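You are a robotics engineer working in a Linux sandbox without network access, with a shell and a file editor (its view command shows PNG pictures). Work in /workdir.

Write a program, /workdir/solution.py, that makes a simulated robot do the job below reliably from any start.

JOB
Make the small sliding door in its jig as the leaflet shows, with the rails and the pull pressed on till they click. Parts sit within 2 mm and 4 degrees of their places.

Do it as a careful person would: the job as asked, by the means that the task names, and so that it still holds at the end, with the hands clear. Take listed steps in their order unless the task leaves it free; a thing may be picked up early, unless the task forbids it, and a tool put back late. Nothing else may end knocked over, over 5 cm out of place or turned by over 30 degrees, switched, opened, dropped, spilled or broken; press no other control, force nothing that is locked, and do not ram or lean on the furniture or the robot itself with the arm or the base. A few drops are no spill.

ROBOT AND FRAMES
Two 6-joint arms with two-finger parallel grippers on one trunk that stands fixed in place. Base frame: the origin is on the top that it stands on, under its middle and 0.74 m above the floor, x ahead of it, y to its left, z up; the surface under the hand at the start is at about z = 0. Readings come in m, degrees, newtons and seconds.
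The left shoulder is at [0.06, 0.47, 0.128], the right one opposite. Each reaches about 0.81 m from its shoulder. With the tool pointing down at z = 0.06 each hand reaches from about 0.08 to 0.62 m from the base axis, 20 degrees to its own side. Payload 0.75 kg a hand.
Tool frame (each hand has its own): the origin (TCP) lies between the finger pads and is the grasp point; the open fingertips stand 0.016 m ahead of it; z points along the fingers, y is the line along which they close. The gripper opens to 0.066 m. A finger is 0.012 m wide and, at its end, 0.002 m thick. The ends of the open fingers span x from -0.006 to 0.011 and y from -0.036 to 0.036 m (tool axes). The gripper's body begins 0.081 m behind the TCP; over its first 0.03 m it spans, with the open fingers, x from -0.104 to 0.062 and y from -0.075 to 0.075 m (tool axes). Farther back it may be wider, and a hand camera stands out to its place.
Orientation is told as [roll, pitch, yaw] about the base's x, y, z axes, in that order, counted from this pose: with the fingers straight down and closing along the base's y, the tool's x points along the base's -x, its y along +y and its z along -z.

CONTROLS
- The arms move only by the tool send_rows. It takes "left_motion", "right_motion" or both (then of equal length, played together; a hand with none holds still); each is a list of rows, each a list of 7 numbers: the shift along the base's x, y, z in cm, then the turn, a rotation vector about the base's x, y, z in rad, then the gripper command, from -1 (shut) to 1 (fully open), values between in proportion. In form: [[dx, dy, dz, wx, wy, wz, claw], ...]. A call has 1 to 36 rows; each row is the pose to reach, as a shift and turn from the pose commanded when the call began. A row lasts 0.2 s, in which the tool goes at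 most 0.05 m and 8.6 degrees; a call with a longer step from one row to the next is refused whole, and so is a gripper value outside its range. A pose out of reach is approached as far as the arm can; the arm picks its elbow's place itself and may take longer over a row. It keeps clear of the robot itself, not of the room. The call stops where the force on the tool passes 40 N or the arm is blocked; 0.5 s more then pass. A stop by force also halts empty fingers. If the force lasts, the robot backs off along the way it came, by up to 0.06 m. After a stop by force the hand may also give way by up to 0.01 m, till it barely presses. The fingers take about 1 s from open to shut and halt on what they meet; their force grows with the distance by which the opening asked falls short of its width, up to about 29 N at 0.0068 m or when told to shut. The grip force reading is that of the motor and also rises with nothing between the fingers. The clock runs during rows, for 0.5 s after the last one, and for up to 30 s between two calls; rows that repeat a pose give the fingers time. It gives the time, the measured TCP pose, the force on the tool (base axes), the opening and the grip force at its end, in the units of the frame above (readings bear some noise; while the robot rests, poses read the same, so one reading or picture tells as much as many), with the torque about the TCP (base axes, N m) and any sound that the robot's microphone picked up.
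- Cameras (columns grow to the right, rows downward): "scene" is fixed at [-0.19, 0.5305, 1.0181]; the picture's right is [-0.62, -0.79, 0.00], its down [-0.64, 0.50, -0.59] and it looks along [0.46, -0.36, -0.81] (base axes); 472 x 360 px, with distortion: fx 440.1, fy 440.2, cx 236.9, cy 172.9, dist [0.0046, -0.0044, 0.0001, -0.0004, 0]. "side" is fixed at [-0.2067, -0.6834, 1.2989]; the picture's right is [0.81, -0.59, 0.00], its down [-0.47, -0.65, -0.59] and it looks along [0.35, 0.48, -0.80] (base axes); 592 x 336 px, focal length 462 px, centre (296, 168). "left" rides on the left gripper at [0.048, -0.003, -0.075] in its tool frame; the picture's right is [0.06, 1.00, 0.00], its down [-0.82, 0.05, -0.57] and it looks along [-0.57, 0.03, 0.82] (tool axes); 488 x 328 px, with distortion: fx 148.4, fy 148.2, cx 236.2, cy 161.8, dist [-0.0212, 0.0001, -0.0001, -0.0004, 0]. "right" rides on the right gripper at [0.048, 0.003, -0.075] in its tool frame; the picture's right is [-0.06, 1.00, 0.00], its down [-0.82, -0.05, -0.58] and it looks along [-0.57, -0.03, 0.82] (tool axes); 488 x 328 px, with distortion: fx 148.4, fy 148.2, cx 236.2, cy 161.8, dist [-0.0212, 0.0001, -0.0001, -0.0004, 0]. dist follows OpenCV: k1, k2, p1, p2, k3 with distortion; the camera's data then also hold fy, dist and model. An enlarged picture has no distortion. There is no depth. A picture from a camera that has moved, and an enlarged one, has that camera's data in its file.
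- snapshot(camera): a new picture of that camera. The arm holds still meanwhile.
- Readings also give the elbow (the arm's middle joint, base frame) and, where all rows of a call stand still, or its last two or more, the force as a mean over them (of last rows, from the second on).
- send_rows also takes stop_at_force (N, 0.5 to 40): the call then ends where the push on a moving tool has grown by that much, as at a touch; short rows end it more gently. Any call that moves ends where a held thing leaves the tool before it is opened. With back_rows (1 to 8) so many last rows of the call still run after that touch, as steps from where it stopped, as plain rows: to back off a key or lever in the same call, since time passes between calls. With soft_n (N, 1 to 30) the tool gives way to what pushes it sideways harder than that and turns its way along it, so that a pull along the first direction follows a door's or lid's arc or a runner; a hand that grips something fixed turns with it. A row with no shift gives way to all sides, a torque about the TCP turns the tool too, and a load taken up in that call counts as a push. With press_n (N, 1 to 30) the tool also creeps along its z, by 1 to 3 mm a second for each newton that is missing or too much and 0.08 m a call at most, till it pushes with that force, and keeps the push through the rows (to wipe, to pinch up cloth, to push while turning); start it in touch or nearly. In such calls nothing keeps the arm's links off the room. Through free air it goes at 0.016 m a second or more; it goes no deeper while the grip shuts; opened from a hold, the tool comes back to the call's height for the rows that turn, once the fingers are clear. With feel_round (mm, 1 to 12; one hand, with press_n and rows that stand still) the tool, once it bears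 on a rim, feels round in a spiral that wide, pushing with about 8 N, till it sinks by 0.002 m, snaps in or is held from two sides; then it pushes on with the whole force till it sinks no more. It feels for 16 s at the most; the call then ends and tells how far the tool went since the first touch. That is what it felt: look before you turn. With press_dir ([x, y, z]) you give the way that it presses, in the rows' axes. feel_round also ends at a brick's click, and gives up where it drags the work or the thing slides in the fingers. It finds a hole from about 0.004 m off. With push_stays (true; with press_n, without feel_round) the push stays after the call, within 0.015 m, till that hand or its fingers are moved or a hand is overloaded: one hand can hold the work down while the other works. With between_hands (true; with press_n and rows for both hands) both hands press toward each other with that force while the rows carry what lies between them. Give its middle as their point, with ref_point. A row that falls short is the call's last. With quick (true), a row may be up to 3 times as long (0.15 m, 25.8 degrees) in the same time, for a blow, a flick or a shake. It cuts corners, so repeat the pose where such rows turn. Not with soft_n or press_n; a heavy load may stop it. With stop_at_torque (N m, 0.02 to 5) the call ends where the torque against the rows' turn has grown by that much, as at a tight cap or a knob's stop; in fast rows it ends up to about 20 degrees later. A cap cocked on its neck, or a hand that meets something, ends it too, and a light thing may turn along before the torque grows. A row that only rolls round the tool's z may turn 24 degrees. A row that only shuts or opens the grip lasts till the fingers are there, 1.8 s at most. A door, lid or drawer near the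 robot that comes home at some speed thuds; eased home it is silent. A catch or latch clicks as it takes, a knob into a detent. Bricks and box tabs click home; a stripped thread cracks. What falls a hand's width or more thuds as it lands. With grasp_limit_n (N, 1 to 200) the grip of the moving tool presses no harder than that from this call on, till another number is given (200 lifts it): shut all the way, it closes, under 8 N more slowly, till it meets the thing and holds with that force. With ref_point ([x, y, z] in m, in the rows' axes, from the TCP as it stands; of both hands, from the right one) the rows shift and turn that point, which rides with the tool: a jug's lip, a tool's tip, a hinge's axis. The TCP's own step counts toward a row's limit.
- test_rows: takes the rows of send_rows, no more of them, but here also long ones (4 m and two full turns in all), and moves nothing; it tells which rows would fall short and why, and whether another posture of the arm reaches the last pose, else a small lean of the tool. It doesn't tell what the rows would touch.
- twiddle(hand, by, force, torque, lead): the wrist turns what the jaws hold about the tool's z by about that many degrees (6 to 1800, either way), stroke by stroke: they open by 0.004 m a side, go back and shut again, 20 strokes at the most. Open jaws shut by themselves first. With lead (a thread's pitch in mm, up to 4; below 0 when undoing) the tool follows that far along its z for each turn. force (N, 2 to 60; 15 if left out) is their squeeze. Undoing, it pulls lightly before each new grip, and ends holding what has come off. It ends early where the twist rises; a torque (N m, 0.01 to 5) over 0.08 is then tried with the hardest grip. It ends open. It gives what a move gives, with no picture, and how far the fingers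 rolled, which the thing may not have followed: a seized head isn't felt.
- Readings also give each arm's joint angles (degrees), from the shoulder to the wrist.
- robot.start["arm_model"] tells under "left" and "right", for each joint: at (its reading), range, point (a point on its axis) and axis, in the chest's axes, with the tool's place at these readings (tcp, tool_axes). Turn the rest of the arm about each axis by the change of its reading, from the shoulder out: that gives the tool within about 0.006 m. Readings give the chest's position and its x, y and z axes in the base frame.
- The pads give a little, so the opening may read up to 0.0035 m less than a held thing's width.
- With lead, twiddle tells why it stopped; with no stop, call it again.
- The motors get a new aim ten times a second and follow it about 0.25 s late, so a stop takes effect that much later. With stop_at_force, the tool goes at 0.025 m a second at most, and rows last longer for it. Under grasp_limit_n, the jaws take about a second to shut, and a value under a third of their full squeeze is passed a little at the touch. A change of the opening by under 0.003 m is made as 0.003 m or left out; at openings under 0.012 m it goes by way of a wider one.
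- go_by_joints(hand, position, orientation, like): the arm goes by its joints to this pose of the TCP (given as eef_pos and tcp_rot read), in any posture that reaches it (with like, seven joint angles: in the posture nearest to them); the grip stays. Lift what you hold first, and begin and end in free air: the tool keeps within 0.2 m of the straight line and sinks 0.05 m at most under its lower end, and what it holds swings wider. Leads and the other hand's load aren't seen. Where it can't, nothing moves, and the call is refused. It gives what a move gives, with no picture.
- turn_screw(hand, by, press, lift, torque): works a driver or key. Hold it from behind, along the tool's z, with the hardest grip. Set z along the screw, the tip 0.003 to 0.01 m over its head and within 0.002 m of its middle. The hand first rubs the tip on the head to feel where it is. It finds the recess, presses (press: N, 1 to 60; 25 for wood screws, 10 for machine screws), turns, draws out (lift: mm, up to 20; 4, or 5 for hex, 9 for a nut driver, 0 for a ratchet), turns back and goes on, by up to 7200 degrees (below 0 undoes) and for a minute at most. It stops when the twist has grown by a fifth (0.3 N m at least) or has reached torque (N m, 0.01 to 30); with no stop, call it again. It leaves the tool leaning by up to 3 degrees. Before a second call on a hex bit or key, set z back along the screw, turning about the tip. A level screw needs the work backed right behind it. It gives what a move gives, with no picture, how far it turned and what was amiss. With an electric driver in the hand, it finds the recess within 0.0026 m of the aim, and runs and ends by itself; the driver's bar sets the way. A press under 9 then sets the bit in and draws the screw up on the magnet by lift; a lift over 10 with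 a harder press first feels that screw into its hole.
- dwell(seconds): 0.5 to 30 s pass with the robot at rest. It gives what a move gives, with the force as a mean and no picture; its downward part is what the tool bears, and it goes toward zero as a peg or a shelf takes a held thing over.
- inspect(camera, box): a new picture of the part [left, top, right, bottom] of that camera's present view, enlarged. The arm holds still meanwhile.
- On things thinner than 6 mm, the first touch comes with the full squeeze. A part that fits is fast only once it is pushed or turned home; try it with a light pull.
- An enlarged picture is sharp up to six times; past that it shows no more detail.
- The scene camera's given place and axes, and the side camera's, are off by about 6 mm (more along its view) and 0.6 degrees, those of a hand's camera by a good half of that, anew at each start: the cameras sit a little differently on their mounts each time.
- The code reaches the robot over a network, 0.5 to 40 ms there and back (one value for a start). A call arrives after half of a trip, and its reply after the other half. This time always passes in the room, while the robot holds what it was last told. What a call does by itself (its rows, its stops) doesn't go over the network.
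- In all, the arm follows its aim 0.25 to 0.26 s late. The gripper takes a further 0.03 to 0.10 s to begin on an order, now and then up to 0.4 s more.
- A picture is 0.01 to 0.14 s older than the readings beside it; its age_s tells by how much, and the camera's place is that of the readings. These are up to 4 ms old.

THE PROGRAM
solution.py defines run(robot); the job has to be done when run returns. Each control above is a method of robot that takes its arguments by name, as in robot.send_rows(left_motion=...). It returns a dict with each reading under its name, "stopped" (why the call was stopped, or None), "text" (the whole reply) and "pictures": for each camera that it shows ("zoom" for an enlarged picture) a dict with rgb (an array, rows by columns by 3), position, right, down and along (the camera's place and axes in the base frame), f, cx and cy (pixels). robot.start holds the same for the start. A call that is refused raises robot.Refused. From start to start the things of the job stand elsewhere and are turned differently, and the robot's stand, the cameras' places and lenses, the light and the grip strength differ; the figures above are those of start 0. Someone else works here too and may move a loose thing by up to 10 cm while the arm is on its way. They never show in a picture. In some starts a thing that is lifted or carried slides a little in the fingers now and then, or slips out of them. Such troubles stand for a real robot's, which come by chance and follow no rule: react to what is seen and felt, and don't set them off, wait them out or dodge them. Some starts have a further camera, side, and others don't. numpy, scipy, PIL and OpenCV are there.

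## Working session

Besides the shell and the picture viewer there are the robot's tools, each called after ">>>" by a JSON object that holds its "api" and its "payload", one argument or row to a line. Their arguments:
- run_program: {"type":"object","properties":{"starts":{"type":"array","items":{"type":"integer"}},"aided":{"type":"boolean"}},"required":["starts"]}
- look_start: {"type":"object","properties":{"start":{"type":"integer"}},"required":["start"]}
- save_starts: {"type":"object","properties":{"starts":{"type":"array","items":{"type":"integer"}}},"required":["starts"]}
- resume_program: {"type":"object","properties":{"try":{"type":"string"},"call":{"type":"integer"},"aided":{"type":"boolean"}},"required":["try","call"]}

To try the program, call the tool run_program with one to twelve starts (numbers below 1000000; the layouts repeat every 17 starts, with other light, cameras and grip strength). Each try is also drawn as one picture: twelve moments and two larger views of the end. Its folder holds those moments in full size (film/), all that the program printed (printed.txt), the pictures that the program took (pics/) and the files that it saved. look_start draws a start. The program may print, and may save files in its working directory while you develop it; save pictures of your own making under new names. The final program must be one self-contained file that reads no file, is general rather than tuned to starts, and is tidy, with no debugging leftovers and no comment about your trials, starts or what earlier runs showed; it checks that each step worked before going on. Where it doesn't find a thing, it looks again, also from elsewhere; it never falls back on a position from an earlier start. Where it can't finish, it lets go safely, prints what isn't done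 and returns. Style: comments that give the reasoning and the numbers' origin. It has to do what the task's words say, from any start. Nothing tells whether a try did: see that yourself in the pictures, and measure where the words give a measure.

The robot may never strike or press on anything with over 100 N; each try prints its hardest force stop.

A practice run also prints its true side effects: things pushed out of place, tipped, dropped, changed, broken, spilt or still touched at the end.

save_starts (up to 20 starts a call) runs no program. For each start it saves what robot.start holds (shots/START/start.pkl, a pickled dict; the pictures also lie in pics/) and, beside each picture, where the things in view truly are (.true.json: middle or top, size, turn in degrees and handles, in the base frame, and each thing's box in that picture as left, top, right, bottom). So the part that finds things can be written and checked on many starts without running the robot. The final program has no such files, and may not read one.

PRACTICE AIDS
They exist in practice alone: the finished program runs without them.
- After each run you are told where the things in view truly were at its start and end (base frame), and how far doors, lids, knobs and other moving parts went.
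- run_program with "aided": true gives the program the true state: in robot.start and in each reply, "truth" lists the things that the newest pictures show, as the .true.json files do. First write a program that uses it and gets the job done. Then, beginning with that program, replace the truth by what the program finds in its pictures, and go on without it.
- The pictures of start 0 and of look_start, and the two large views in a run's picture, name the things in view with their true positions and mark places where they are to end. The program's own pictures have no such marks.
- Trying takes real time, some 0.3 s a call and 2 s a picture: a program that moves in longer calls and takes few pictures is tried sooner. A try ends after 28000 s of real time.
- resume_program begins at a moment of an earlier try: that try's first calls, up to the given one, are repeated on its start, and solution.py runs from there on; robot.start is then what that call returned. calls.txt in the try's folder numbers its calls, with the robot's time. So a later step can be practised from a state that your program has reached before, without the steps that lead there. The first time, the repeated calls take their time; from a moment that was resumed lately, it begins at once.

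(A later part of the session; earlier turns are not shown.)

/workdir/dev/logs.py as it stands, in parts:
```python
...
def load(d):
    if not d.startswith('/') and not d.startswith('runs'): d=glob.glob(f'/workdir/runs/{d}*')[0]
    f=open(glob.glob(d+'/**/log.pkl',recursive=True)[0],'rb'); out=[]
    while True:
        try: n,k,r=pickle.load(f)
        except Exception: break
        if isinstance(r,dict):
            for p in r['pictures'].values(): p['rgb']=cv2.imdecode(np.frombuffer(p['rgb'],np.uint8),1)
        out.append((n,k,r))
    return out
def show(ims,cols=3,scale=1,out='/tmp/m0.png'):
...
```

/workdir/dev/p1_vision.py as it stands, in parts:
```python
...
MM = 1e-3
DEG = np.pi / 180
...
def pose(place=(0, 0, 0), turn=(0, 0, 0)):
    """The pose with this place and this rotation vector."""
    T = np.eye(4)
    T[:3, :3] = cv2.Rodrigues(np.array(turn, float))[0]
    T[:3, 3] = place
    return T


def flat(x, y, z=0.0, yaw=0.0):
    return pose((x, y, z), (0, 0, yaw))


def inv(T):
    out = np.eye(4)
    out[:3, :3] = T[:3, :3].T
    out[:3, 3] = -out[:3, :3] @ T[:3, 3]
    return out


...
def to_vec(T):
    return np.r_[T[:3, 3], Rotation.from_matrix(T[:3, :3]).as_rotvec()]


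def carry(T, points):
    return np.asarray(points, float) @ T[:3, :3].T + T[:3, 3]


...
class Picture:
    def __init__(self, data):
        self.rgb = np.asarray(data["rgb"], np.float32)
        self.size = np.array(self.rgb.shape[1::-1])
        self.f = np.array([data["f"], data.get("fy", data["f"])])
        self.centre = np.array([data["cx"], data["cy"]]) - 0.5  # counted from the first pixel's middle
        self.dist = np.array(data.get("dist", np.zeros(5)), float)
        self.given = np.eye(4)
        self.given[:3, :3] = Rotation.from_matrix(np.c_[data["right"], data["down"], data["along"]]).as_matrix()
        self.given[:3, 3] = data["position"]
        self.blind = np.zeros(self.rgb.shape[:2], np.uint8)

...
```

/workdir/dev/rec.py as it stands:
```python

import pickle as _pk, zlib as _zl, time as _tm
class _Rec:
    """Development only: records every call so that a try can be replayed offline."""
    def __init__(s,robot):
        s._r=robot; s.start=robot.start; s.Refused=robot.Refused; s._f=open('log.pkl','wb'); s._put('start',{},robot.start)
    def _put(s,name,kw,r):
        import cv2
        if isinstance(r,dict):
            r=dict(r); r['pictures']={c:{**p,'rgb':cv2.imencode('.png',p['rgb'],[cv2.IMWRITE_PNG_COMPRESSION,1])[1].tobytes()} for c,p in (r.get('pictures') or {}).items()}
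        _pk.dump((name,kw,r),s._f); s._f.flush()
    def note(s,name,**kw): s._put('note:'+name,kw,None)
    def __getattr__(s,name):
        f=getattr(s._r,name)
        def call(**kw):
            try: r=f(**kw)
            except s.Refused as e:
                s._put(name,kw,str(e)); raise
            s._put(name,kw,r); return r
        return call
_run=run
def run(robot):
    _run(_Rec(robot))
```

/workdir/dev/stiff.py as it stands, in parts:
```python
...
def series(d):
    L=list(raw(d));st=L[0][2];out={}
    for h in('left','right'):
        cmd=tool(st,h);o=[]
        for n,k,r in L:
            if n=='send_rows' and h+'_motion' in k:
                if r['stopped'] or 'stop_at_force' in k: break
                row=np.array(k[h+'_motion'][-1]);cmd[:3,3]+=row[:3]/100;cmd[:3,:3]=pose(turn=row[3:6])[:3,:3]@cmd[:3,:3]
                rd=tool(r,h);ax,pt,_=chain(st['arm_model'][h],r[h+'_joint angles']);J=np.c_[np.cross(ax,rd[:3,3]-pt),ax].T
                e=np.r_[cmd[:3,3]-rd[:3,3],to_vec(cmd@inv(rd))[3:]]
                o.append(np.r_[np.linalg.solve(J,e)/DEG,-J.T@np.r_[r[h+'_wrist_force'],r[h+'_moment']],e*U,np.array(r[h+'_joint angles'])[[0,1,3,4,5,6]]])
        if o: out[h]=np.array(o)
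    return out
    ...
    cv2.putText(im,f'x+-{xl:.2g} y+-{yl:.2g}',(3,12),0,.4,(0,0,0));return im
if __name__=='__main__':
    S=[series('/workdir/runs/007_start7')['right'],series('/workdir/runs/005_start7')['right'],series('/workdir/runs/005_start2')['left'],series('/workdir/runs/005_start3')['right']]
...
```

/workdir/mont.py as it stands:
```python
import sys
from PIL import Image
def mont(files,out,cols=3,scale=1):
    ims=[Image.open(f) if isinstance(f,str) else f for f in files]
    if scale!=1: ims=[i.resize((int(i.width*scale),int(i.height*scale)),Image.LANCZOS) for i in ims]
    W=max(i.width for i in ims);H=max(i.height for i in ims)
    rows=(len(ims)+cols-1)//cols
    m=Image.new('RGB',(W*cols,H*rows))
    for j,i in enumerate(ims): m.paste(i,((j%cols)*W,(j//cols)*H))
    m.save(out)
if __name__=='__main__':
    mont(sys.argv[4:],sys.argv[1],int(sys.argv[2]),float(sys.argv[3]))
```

View /tmp/m0.png

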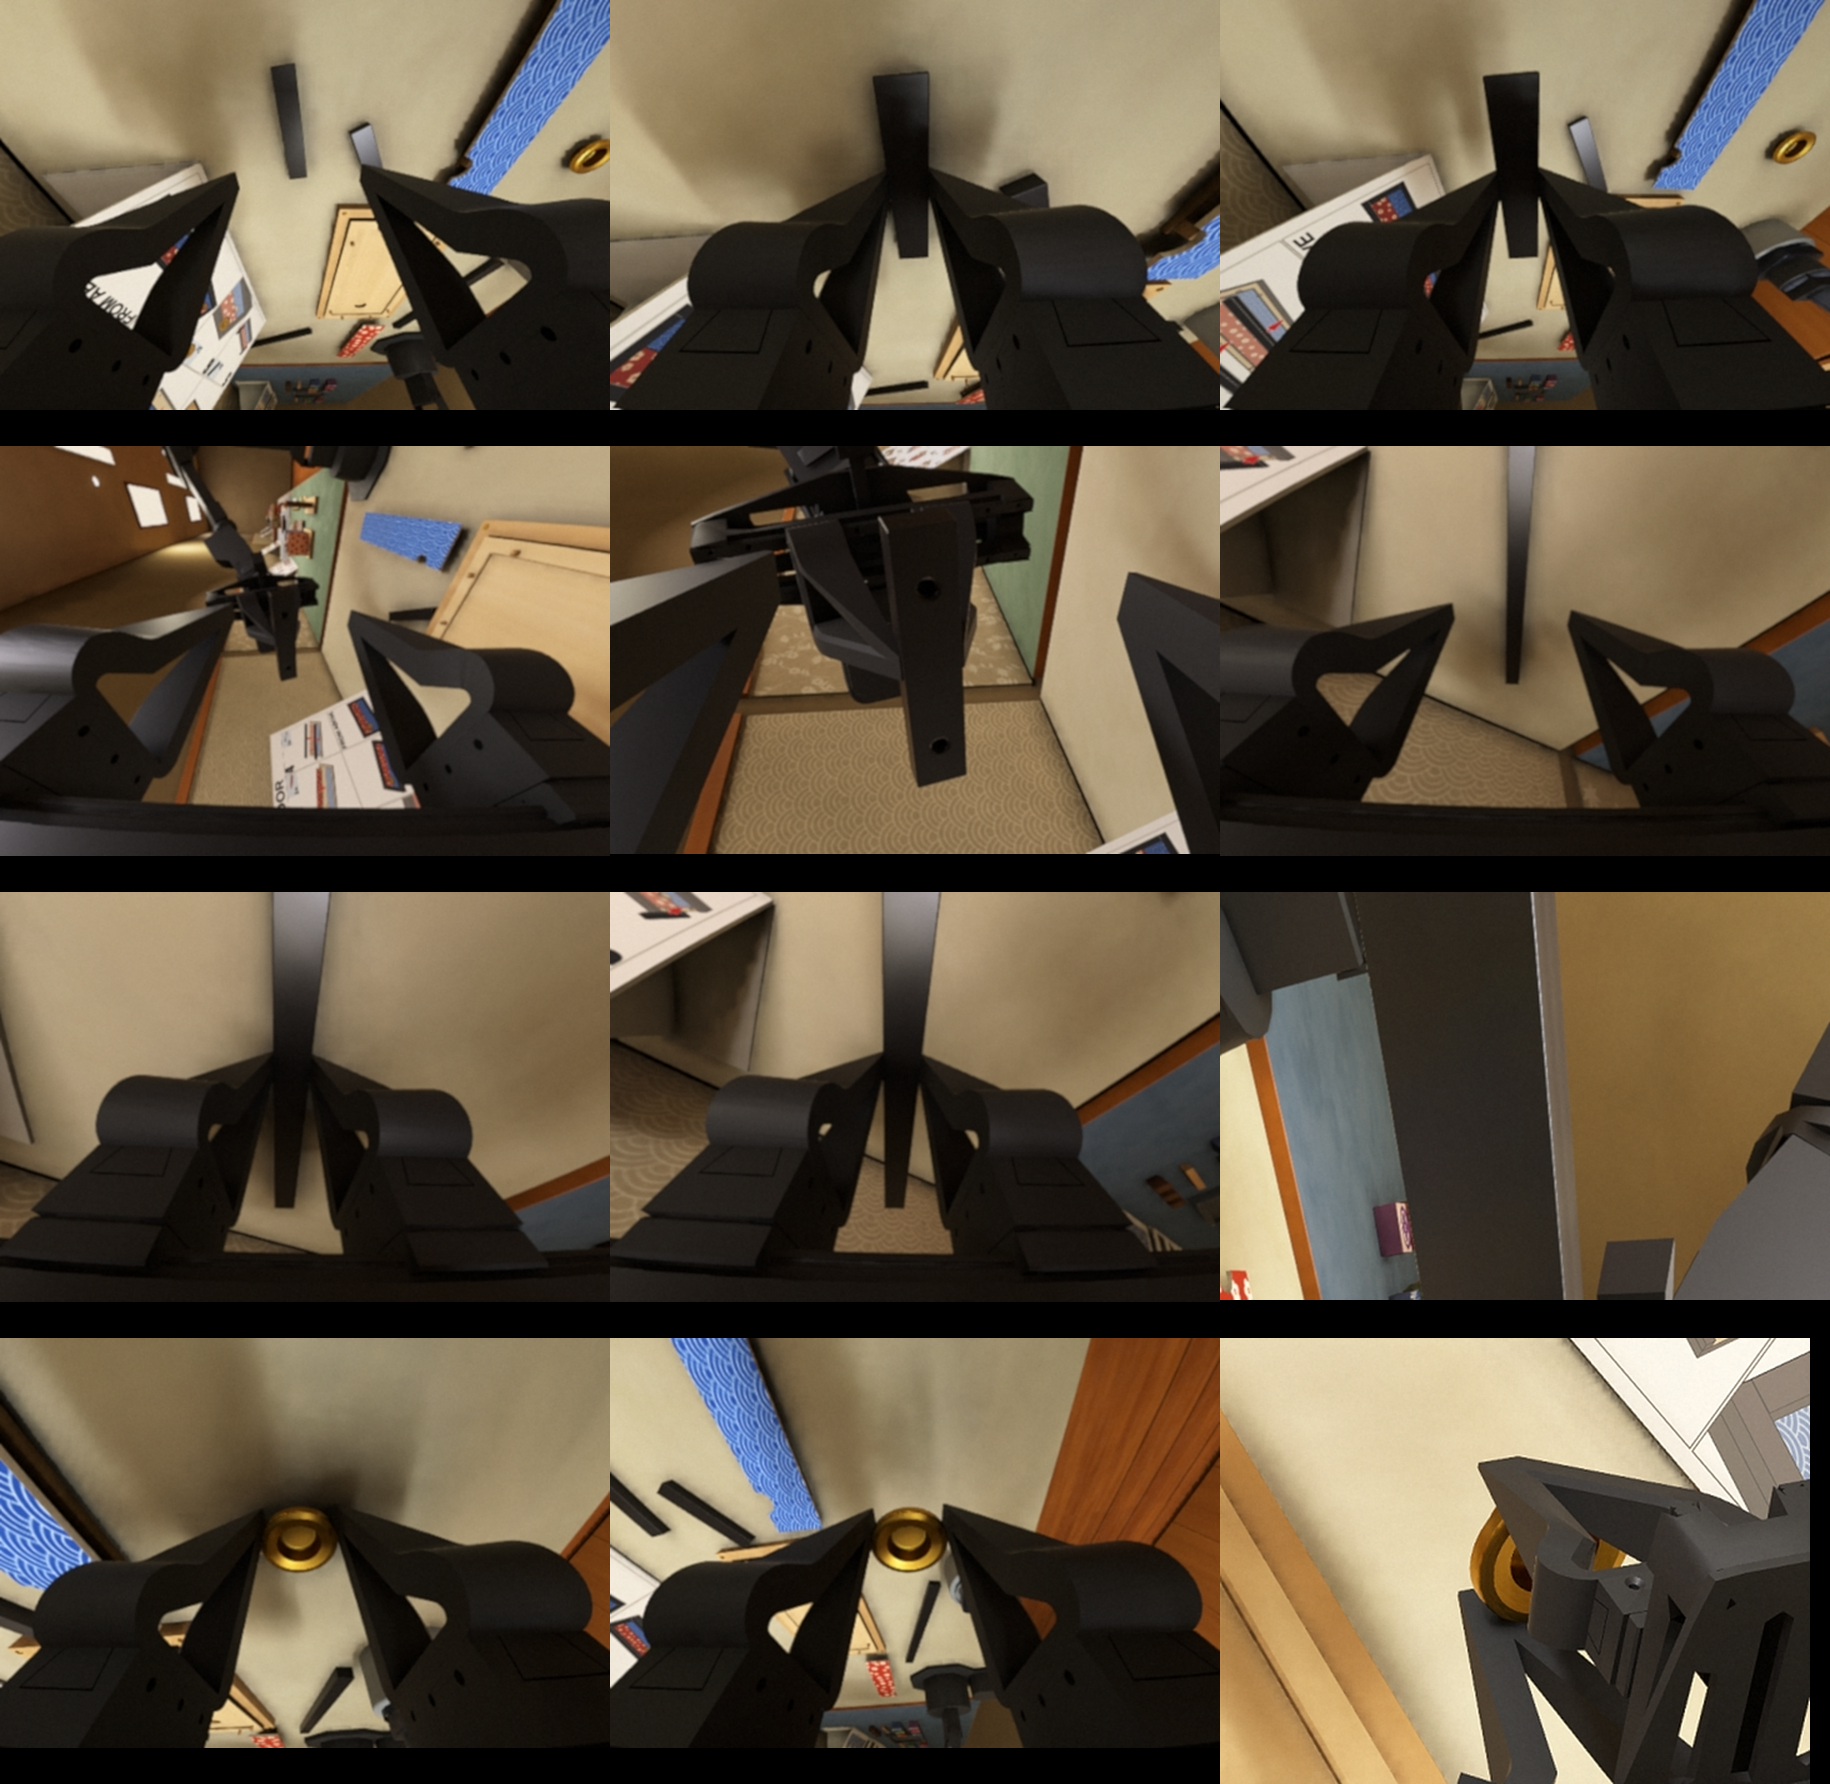

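```bash
cd /workdir; cat > dev/lay.py <<'EOF'
import json,glob,pickle,numpy as np,cv2
from logs import show
def things(s):
    seen={}
    for f in glob.glob(f'/workdir/shots/{s%17}/pics/*.true.json'):
        for t in json.load(open(f))['things']: seen[(t['name'],tuple(t['centre']))]=t
    return list(seen.values())
if __name__=='__main__':
    d=pickle.load(open('/workdir/shots/0/start.pkl','rb'))
    for k,v in d['arm_model']['left'].items(): print(k,np.round(v,4).tolist())
    print(d['arm_model'].keys(), d.keys())
    ims=[]
    for s in range(17):
        d=pickle.load(open(f'/workdir/shots/{s}/start.pkl','rb'))
        print(s,[ (c,p['position'].round(2).tolist(),round(p['f'])) for c,p in d['pictures'].items() if c in('scene','side')],d['pictures']['left']['f'],d['pictures']['left']['rgb'].shape[:2],d['arm_model']['left']['point'][0],np.round(d['left_eef_pos'],2),np.round(d['right_eef_pos'],2))
        im=np.full((270,400,3),225,np.uint8)
        P=lambda x,y:(int(200-y*330),int(250-x*330))
        cv2.circle(im,P(0,0),17,(90,90,90),-1)
        for y in(-.47,.47): cv2.circle(im,P(.04,y),20,(90,90,90),-1);cv2.circle(im,P(.04,y),int(.6*330),(0,160,0),1)
        for t in things(s):
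            a=np.radians(t['yaw']);R=np.array([[np.cos(a),-np.sin(a)],[np.sin(a),np.cos(a)]])
            c=np.array([[1,1],[1,-1],[-1,-1],[-1,1]])*np.array(t['size'][:2])/2@R.T+t['centre'][:2]
            col={'red':(220,0,0),'blu':(0,0,220),'lon':(0,0,0),'sho':(0,0,0),'bra':(200,150,0)}.get(t['name'][:3])
            pts=np.array([P(*q) for q in c],np.int32)
            cv2.fillPoly(im,[pts],col) if col else cv2.polylines(im,[pts],True,(120,80,40),1)
        cv2.putText(im,str(s),(5,20),0,.6,(0,0,0),1);cv2.rectangle(im,(0,0),(399,269),(0,0,0),1);ims.append(im)
    show(ims,4)
EOF
cd dev; python lay.py
```

```text
at [23.07, -15.66, 0.0, 86.33, 0.11, 110.01, 22.99]
range [[-175.0, 175.0], [-104.0, 70.0], [0.0, 0.0], [2.0, 178.0], [-175.0, 175.0], [-105.0, 126.0], [-175.0, 175.0]]
point [[0.06, 0.47, -0.048], [0.06, 0.47, 0.0], [0.06, 0.47, 0.0], [0.0382, 0.4793, 0.305], [0.2119, 0.4053, 0.3712], [0.2987, 0.3683, 0.4043], [0.2975, 0.3687, 0.2995]]
axis [[0.0, 0.0, -1.0], [0.3919, 0.92, 0.0], [0.0, 0.0, 0.0], [0.3919, 0.92, 0.0], [-0.8681, 0.3698, -0.331], [0.3924, 0.9198, -0.0018], [0.0115, -0.003, 0.9999]]Traceback (most recent call last):
  File "/workdir/dev/lay.py", line 10, in <module>
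    for k,v in d['arm_model']['left'].items(): print(k,np.round(v,4).tolist())
                                                       ~~~~~~~~^^^^^
    return _wrapfunc(a, 'round', decimals=decimals, out=out)
    return _wrapit(obj, method, *args, **kwds)
    result = getattr(arr, method)(*args, **kwds)
numpy._core._exceptions._UFuncOutputCastingError: Cannot cast ufunc 'multiply' output from dtype('float64') to dtype('bool') with casting rule 'same_kind'
```

View /tmp/m0.png

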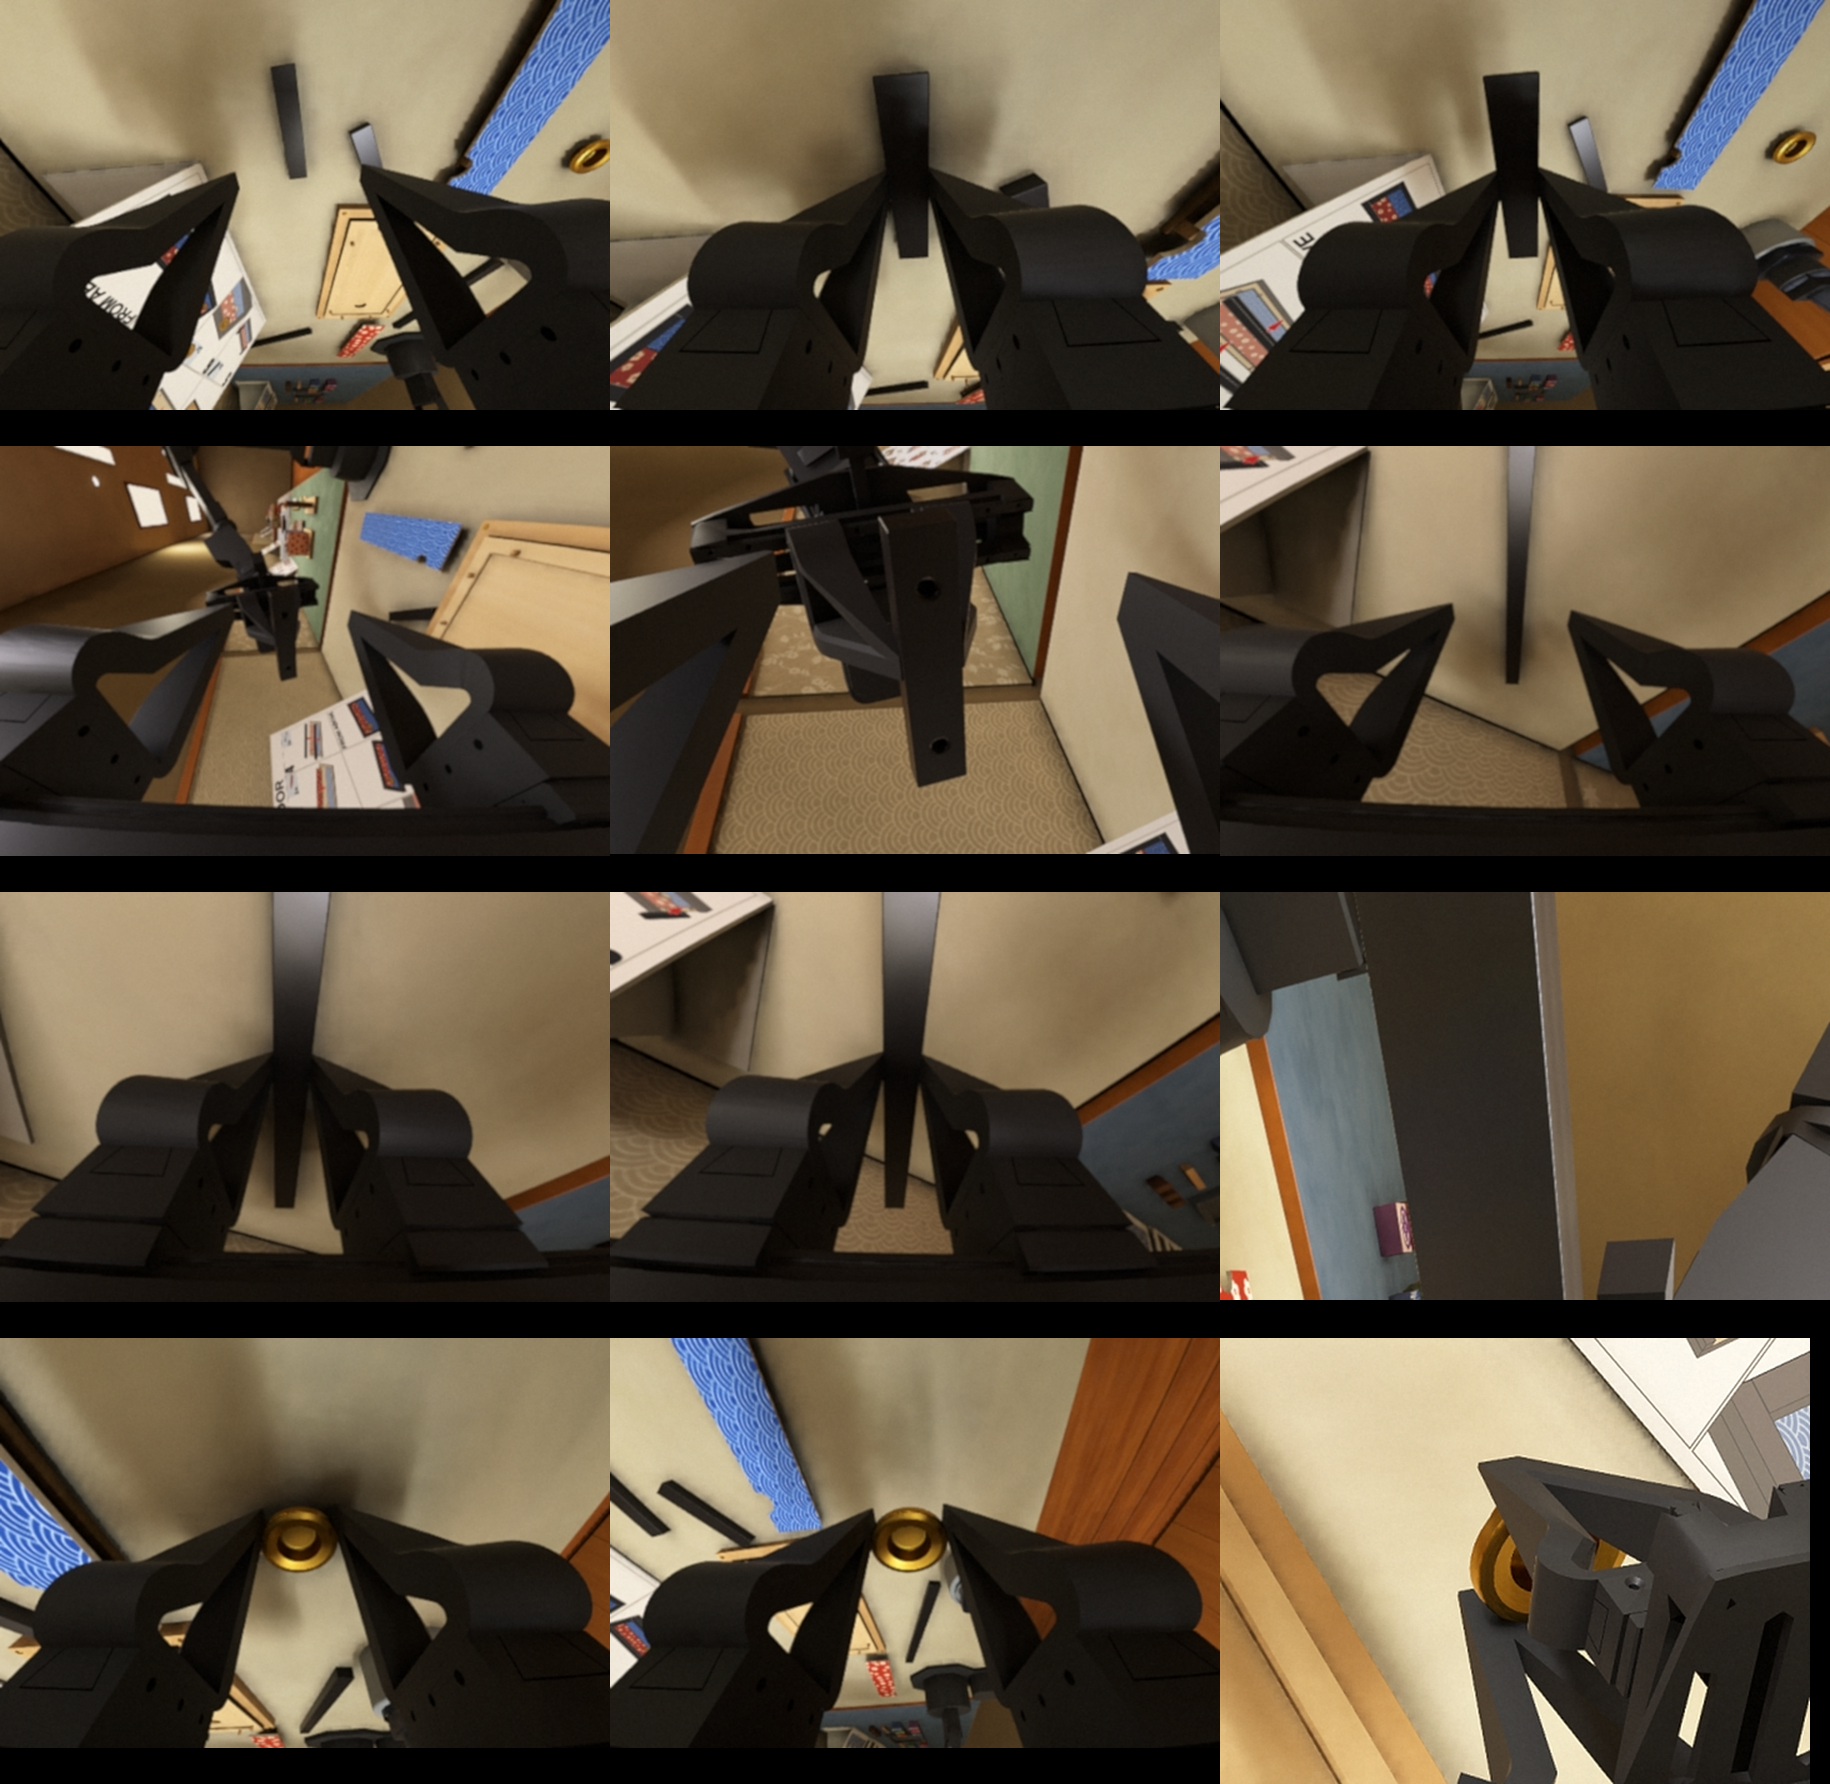

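```bash
cd /workdir/dev; rm /tmp/m0.png; sed -i 's/print(k,np.round(v,4).tolist())/print(k,v)/' lay.py; python lay.py | tail -n +5
```

```text
slides [False, False, False, False, False, False, False]
tcp [0.2965, 0.3689, 0.2046]
tool_axes [[-0.9999, 0.0013, 0.0107], [0.0013, 1.0, 0.003], [-0.0107, 0.003, -0.9999]]
dict_keys(['left', 'right']) dict_keys(['stopped', 'text', 'time', 'left_eef_pos', 'left_tcp_rot', 'left_wrist_force', 'left_moment', 'left_width', 'left_finger_force', 'left_joint angles', 'left_elbow', 'right_eef_pos', 'right_tcp_rot', 'right_wrist_force', 'right_moment', 'right_width', 'right_finger_force', 'right_joint angles', 'right_elbow', 'chest position', 'chest axes', 'pictures', 'arm_model'])
0 [('scene', [-0.19, 0.53, 1.02], 440), ('side', [-0.21, -0.68, 1.3], 462)] 148.4 (328, 488) [0.06, 0.47, -0.048] [0.3  0.37 0.33] [ 0.4  -0.47  0.2 ]
1 [('scene', [-0.44, 0.59, 0.76], 383), ('side', [-0.19, -0.75, 1.29], 462)] 148.4 (328, 488) [0.06, 0.47, -0.048] [0.31 0.37 0.24] [ 0.29 -0.01  0.21]
2 [('scene', [-0.48, -0.78, 1.51], 497), ('side', [-0.22, 0.47, 0.85], 347)] 148.4 (328, 488) [0.06, 0.47, -0.048] [0.32 0.27 0.29] [ 0.35 -0.05  0.21]
3 [('scene', [-0.33, -0.74, 0.67], 386), ('side', [-0.21, -0.19, 1.48], 462)] 148.4 (328, 488) [0.06, 0.47, -0.048] [0.32 0.27 0.31] [ 0.35 -0.03  0.21]
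4 [('scene', [-0.24, -0.85, 1.06], 497), ('side', [-0.08, 0.79, 0.83], 310)] 148.4 (328, 488) [0.06, 0.47, -0.048] [0.35 0.46 0.31] [0.29 0.01 0.21]
5 [('scene', [-0.32, 0.58, 0.77], 420), ('side', [-0.85, -1.7, 1.33], 462)] 148.4 (328, 488) [0.06, 0.47, -0.048] [0.38 0.18 0.21] [ 0.34 -0.07  0.21]
6 [('scene', [-0.35, -1.28, 1.22], 497), ('side', [-0.84, 0.99, 1.22], 462)] 148.4 (328, 488) [0.06, 0.47, -0.048] [0.35 0.44 0.29] [ 0.4  -0.47  0.2 ]
7 [('scene', [-0.04, -0.54, 0.92], 401), ('side', [-0.6, 0.96, 1.38], 462)] 148.4 (328, 488) [0.06, 0.47, -0.048] [0.37 0.42 0.28] [ 0.4  -0.47  0.2 ]
8 [('scene', [-0.11, -0.52, 0.96], 373), ('side', [-0.5, -1.21, 1.21], 462)] 148.4 (328, 488) [0.06, 0.47, -0.048] [0.35 0.23 0.22] [ 0.28 -0.05  0.23]
9 [('scene', [-0.36, -0.91, 1.47], 497), ('side', [0.09, -0.74, 0.72], 365)] 148.4 (328, 488) [0.06, 0.47, -0.048] [0.32 0.27 0.27] [ 0.35 -0.03  0.21]
10 [('scene', [-0.17, -0.51, 0.93], 422), ('side', [-0.36, 0.87, 1.1], 462)] 148.4 (328, 488) [0.06, 0.47, -0.048] [0.33 0.37 0.32] [ 0.4  -0.47  0.2 ]
11 [('scene', [-0.23, -0.67, 1.24], 497), ('side', [0.41, -1.01, 1.56], 462)] 148.4 (328, 488) [0.06, 0.47, -0.048] [0.34 0.24 0.24] [ 0.35 -0.03  0.21]
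12 [('scene', [-0.23, -0.77, 0.77], 428), ('side', [-0.49, -1.33, 1.2], 462)] 148.4 (328, 488) [0.06, 0.47, -0.048] [0.29 0.41 0.26] [ 0.4  -0.47  0.2 ]
13 [('scene', [-0.04, -0.83, 0.88], 403), ('side', [-0.21, 0.5, 0.98], 376)] 148.4 (328, 488) [0.06, 0.47, -0.048] [0.38 0.4  0.31] [ 0.4  -0.61  0.2 ]
14 [('scene', [-0.26, -1.04, 0.84], 497), ('side', [-0.25, -0.38, 0.98], 422)] 148.4 (328, 488) [0.06, 0.47, -0.048] [0.3  0.41 0.32] [ 0.4  -0.47  0.2 ]
15 [('scene', [-0.2, -0.39, 0.92], 387), ('side', [-0.53, -0.76, 1.49], 462)] 148.4 (328, 488) [0.06, 0.47, -0.048] [0.29 0.34 0.33] [0.29 0.01 0.21]
16 [('scene', [-0.21, -1.0, 0.84], 497), ('side', [0.54, -0.66, 0.66], 357)] 148.4 (328, 488) [0.06, 0.47, -0.048] [0.38 0.41 0.25] [0.29 0.   0.21]
```

View /tmp/m0.png

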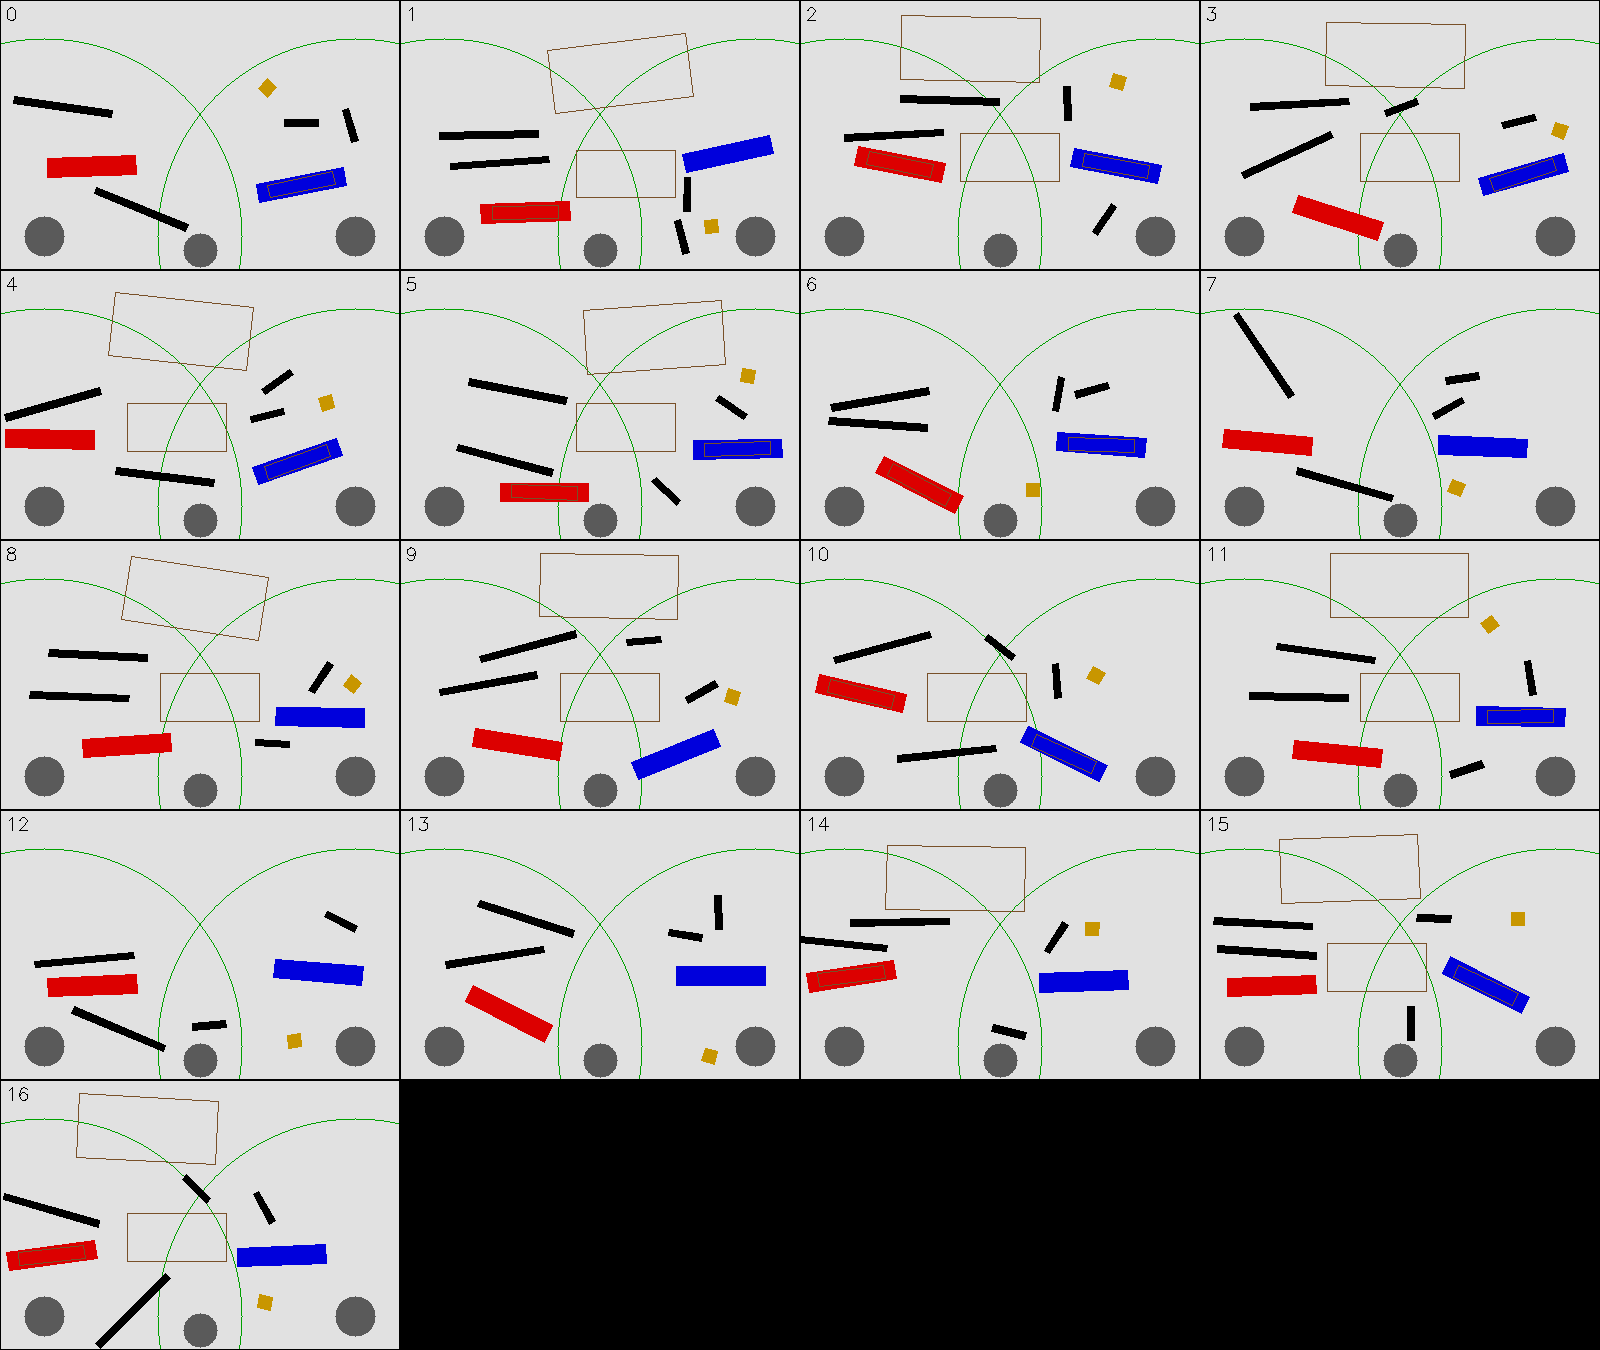

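```bash
cd /workdir; python mont.py /tmp/m0.png 2 1.5 shots/14/pics/000_scene.png shots/14/pics/000_side.png shots/16/pics/000_side.png shots/12/pics/000_scene.png
```

```text
(no output)
```

View /tmp/m0.png

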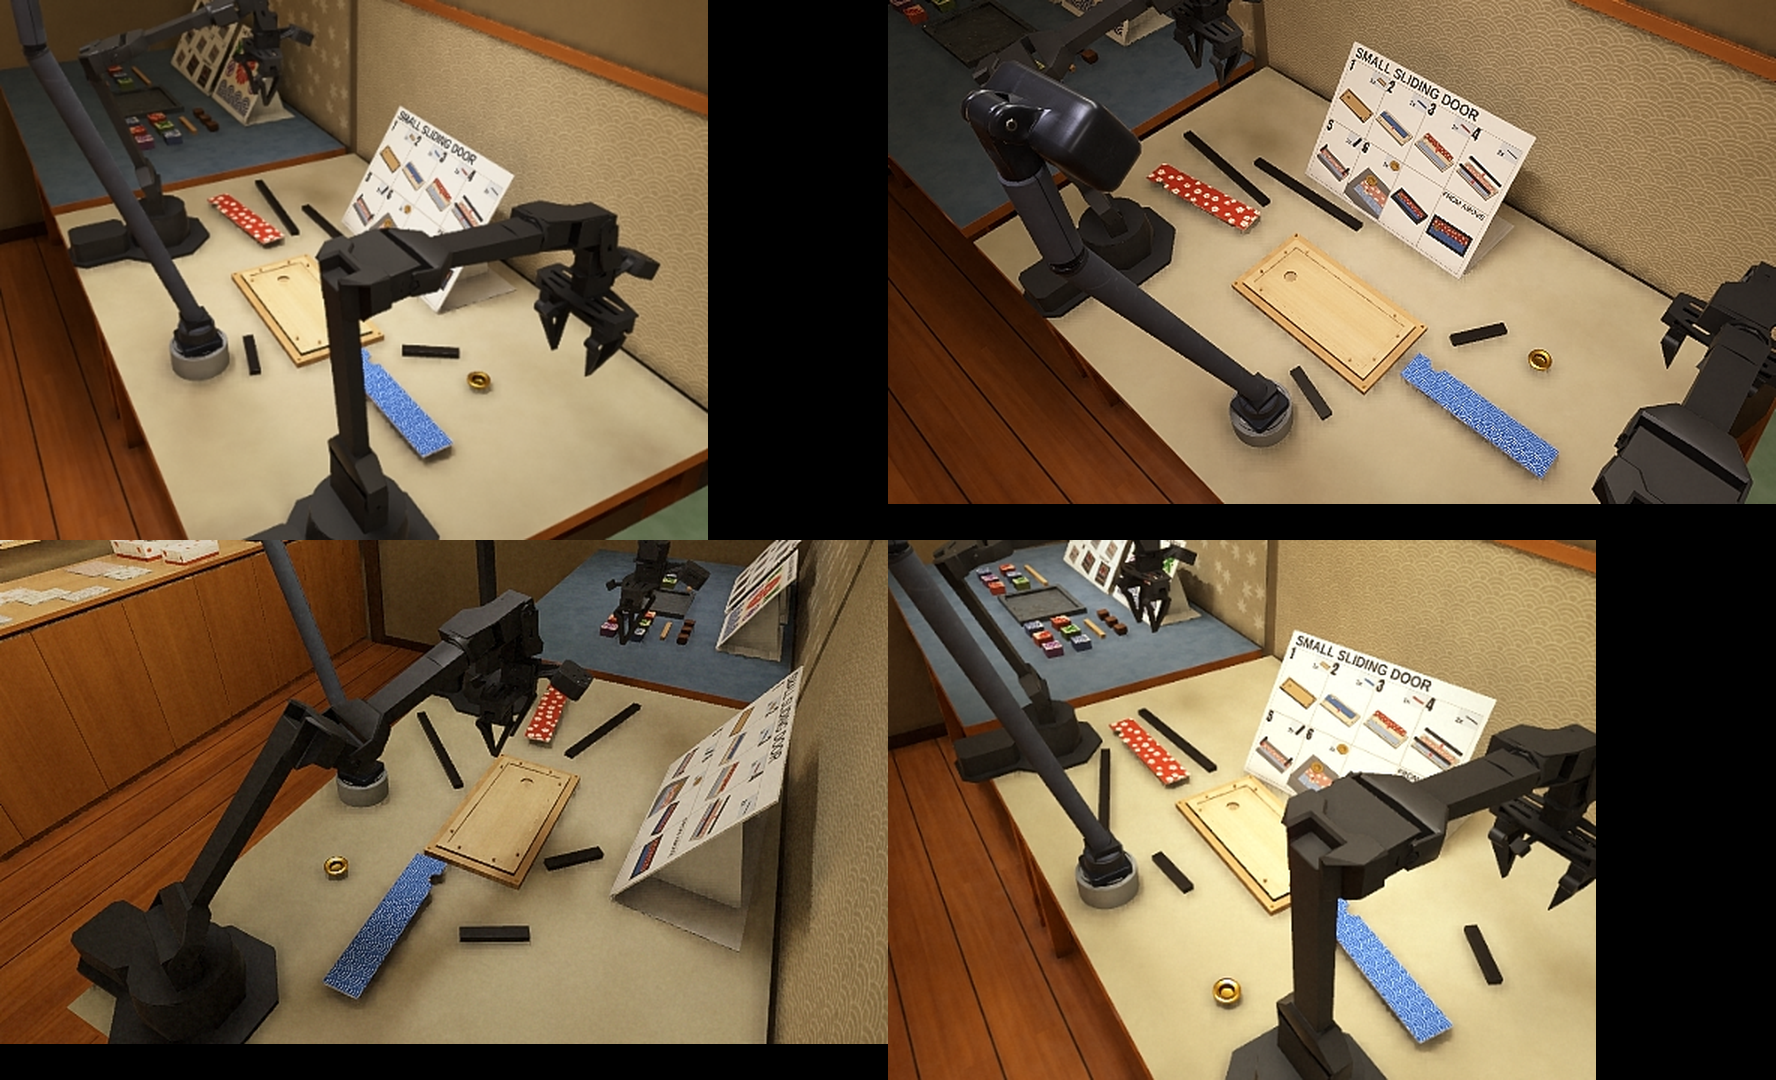

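```bash
cd /workdir/dev; cat > chain0.py <<'EOF'

DOWN = np.diag([-1.0, 1, -1, 1])
JOINTS = [0, 1, 3, 4, 5, 6]
class Chain:
    def __init__(s, model, chest):
        s.axis = np.array(model["axis"])[JOINTS]; s.axis /= np.linalg.norm(s.axis, axis=1, keepdims=True)
        s.point, s.at = np.array(model["point"])[JOINTS], np.array(model["at"])[JOINTS] * DEG
        s.chest = pose(chest)
        s.tool = pose(model["tcp"], Rotation.from_matrix(np.transpose(model["tool_axes"])).as_rotvec())
    def forward(s, q):
        T, axes, points = s.chest, [], []
        for a, p, d in zip(s.axis, s.point, q - s.at):
            axes.append(T[:3, :3] @ a); points.append(carry(T, p))
            T = T @ pose(p, a * d) @ pose(-p)
        T = T @ s.tool
        return T, np.c_[np.cross(axes, T[:3, 3] - points), axes].T
    def inverse(s, goal, q):
        for _ in range(8):
            T, J = s.forward(q)
            q = q + np.linalg.solve(J.T @ J + 1e-5 * np.eye(6), J.T @ gap(goal, T))
        return q
def gap(goal, T): return np.r_[goal[:3, 3] - T[:3, 3], to_vec(goal @ inv(T))[3:]]
def reading(r, h): return pose(r[h+'_eef_pos'], Rotation.from_euler('xyz', r[h+'_tcp_rot'], degrees=True).as_rotvec()) @ DOWN
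EOF
cat > exp.py <<'EOF'
def run(robot):
    r=robot.start;H=('left','right')
    C={h:Chain(r['arm_model'][h],r['chest position']) for h in H}
    aim={h:reading(r,h) for h in H}
    def go(G,n,tag):
        rows={h+'_motion':[[*map(float,gap(G[h],aim[h])*[100,100,100,1,1,1]*(i+1)/n),1.] for i in range(n)] for h in H}
        aim.update(G);robot.note('aim',aim=dict(aim),tag=tag);return robot.send_rows(**rows)
    r=go({'left':flat(.36,.33,.09,-1.5)@DOWN,'right':flat(.28,0.0,.08,1.5)@DOWN},20,-1)
    q0={h:C[h].inverse(aim[h],np.array(r[h+'_joint angles'])[JOINTS]*DEG) for h in H}
    for j,step in enumerate((.06,.1,.15,.25,.2,.25)):
        for k in list(range(1,13))+list(range(11,-13,-1))+list(range(-11,13))+[0]:
            go({h:C[h].forward(q0[h]+np.eye(6)[j]*k*step*DEG)[0] for h in H},1,j)
    for k in list(range(1,13))+list(range(11,-21,-1))+list(range(-20,13)):
        go({h:pose((0,0,k*MM))@C[h].forward(q0[h])[0] for h in H},1,6)
EOF
cat p1_vision.py chain0.py exp.py rec.py > ../solution.py
```

```text
(no output)
```

>>> {"api": "run_program", "payload": {
  "starts": [7,2,3],
  "aided": true
}}

```text
start 7: the program ran to its end; ended at 334 s after 444 calls; force stops 0; side effects: none; picture: runs/008_start7/film.png
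truly, at the start (base frame, m): red blossom strip middle [0.235, 0.401, 0.018], turned -95.0 degrees; blue wave strip middle [0.222, -0.251, 0.018], turned -92.0 degrees; long black rail middle [0.107, 0.168, 0.006], turned 74.0 degrees; short black rail middle [0.339, -0.147, 0.006], turned -151.0 degrees; long black rail middle [0.499, 0.413, 0.006], turned -146.0 degrees; short black rail middle [0.429, -0.189, 0.006], turned 9.0 degrees; brass pull middle [0.096, -0.171, 0.007], turned 68.0 degrees
truly, at the end (base frame, m): red blossom strip middle [0.235, 0.401, 0.018], turned -95.0 degrees; blue wave strip middle [0.222, -0.251, 0.018], turned -92.0 degrees; long black rail middle [0.107, 0.168, 0.006], turned 74.0 degrees; short black rail middle [0.339, -0.147, 0.006], turned -151.0 degrees; long black rail middle [0.499, 0.413, 0.006], turned -146.0 degrees; short black rail middle [0.429, -0.189, 0.006], turned 9.0 degrees; brass pull middle [0.096, -0.171, 0.007], turned 68.0 degrees; sliding door core middle [0.281, 0.07, 0.015], turned -90.0 degrees; door leaflet middle [0.604, 0.065, 0.133], turned -85.0 degrees

start 2: the program ran to its end; ended at 327 s after 444 calls; force stops 0; side effects: none; picture: runs/008_start2/film.png
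truly, at the start (base frame, m): red blossom strip middle [0.259, 0.303, 0.018], turned -101.0 degrees; blue wave strip middle [0.255, -0.351, 0.018], turned -101.0 degrees; long black rail middle [0.453, 0.151, 0.006], turned 88.0 degrees; short black rail middle [0.443, -0.205, 0.006], turned -88.0 degrees; long black rail middle [0.348, 0.321, 0.006], turned -87.0 degrees; short black rail middle [0.092, -0.316, 0.006], turned -124.0 degrees; brass pull middle [0.509, -0.358, 0.007], turned 72.0 degrees; sliding door core middle [0.281, -0.03, 0.015], turned -90.0 degrees; strip rest middle [0.259, 0.303, 0.008], turned -102.0 degrees; door leaflet middle [0.609, 0.09, 0.133], turned -91.0 degrees; strip rest middle [0.255, -0.351, 0.008], turned -100.0 degrees
truly, at the end (base frame, m): red blossom strip middle [0.259, 0.303, 0.018], turned -101.0 degrees; blue wave strip middle [0.255, -0.351, 0.018], turned -101.0 degrees; long black rail middle [0.453, 0.151, 0.006], turned 88.0 degrees; short black rail middle [0.443, -0.205, 0.006], turned -88.0 degrees; long black rail middle [0.348, 0.321, 0.006], turned -87.0 degrees; short black rail middle [0.092, -0.316, 0.006], turned -124.0 degrees; brass pull middle [0.509, -0.358, 0.007], turned 72.0 degrees; sliding door core middle [0.281, -0.03, 0.015], turned -90.0 degrees; strip rest middle [0.259, 0.303, 0.008], turned -102.0 degrees; door leaflet middle [0.609, 0.09, 0.133], turned -91.0 degrees; strip rest middle [0.255, -0.351, 0.008], turned -100.0 degrees

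start 3: the program ran to its end; ended at 325 s after 444 calls; force stops 0; side effects: none; picture: runs/008_start3/film.png
truly, at the start (base frame, m): red blossom strip middle [0.098, 0.188, 0.018], turned -108.0 degrees; blue wave strip middle [0.228, -0.374, 0.018], turned -74.0 degrees; long black rail middle [0.442, 0.304, 0.006], turned 93.0 degrees; short black rail middle [0.431, -0.005, 0.006], turned 21.0 degrees; long black rail middle [0.288, 0.341, 0.006], turned 115.0 degrees; short black rail middle [0.389, -0.361, 0.006], turned -166.0 degrees; brass pull middle [0.362, -0.484, 0.007], turned 69.0 degrees; sliding door core middle [0.281, -0.03, 0.015], turned -90.0 degrees; door leaflet middle [0.59, 0.013, 0.133], turned -91.0 degrees; strip rest middle [0.228, -0.374, 0.008], turned -72.0 degrees
truly, at the end (base frame, m): red blossom strip middle [0.098, 0.188, 0.018], turned -108.0 degrees; blue wave strip middle [0.228, -0.374, 0.018], turned -74.0 degrees; long black rail middle [0.442, 0.304, 0.006], turned 93.0 degrees; short black rail middle [0.431, -0.005, 0.006], turned 21.0 degrees; long black rail middle [0.288, 0.341, 0.006], turned 115.0 degrees; short black rail middle [0.389, -0.361, 0.006], turned -166.0 degrees; brass pull middle [0.362, -0.484, 0.007], turned 69.0 degrees; sliding door core middle [0.281, -0.03, 0.015], turned -90.0 degrees; strip rest middle [0.098, 0.188, 0.008], turned -109.0 degrees; door leaflet middle [0.59, 0.013, 0.133], turned -91.0 degrees; strip rest middle [0.228, -0.374, 0.008], turned -72.0 degrees
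```

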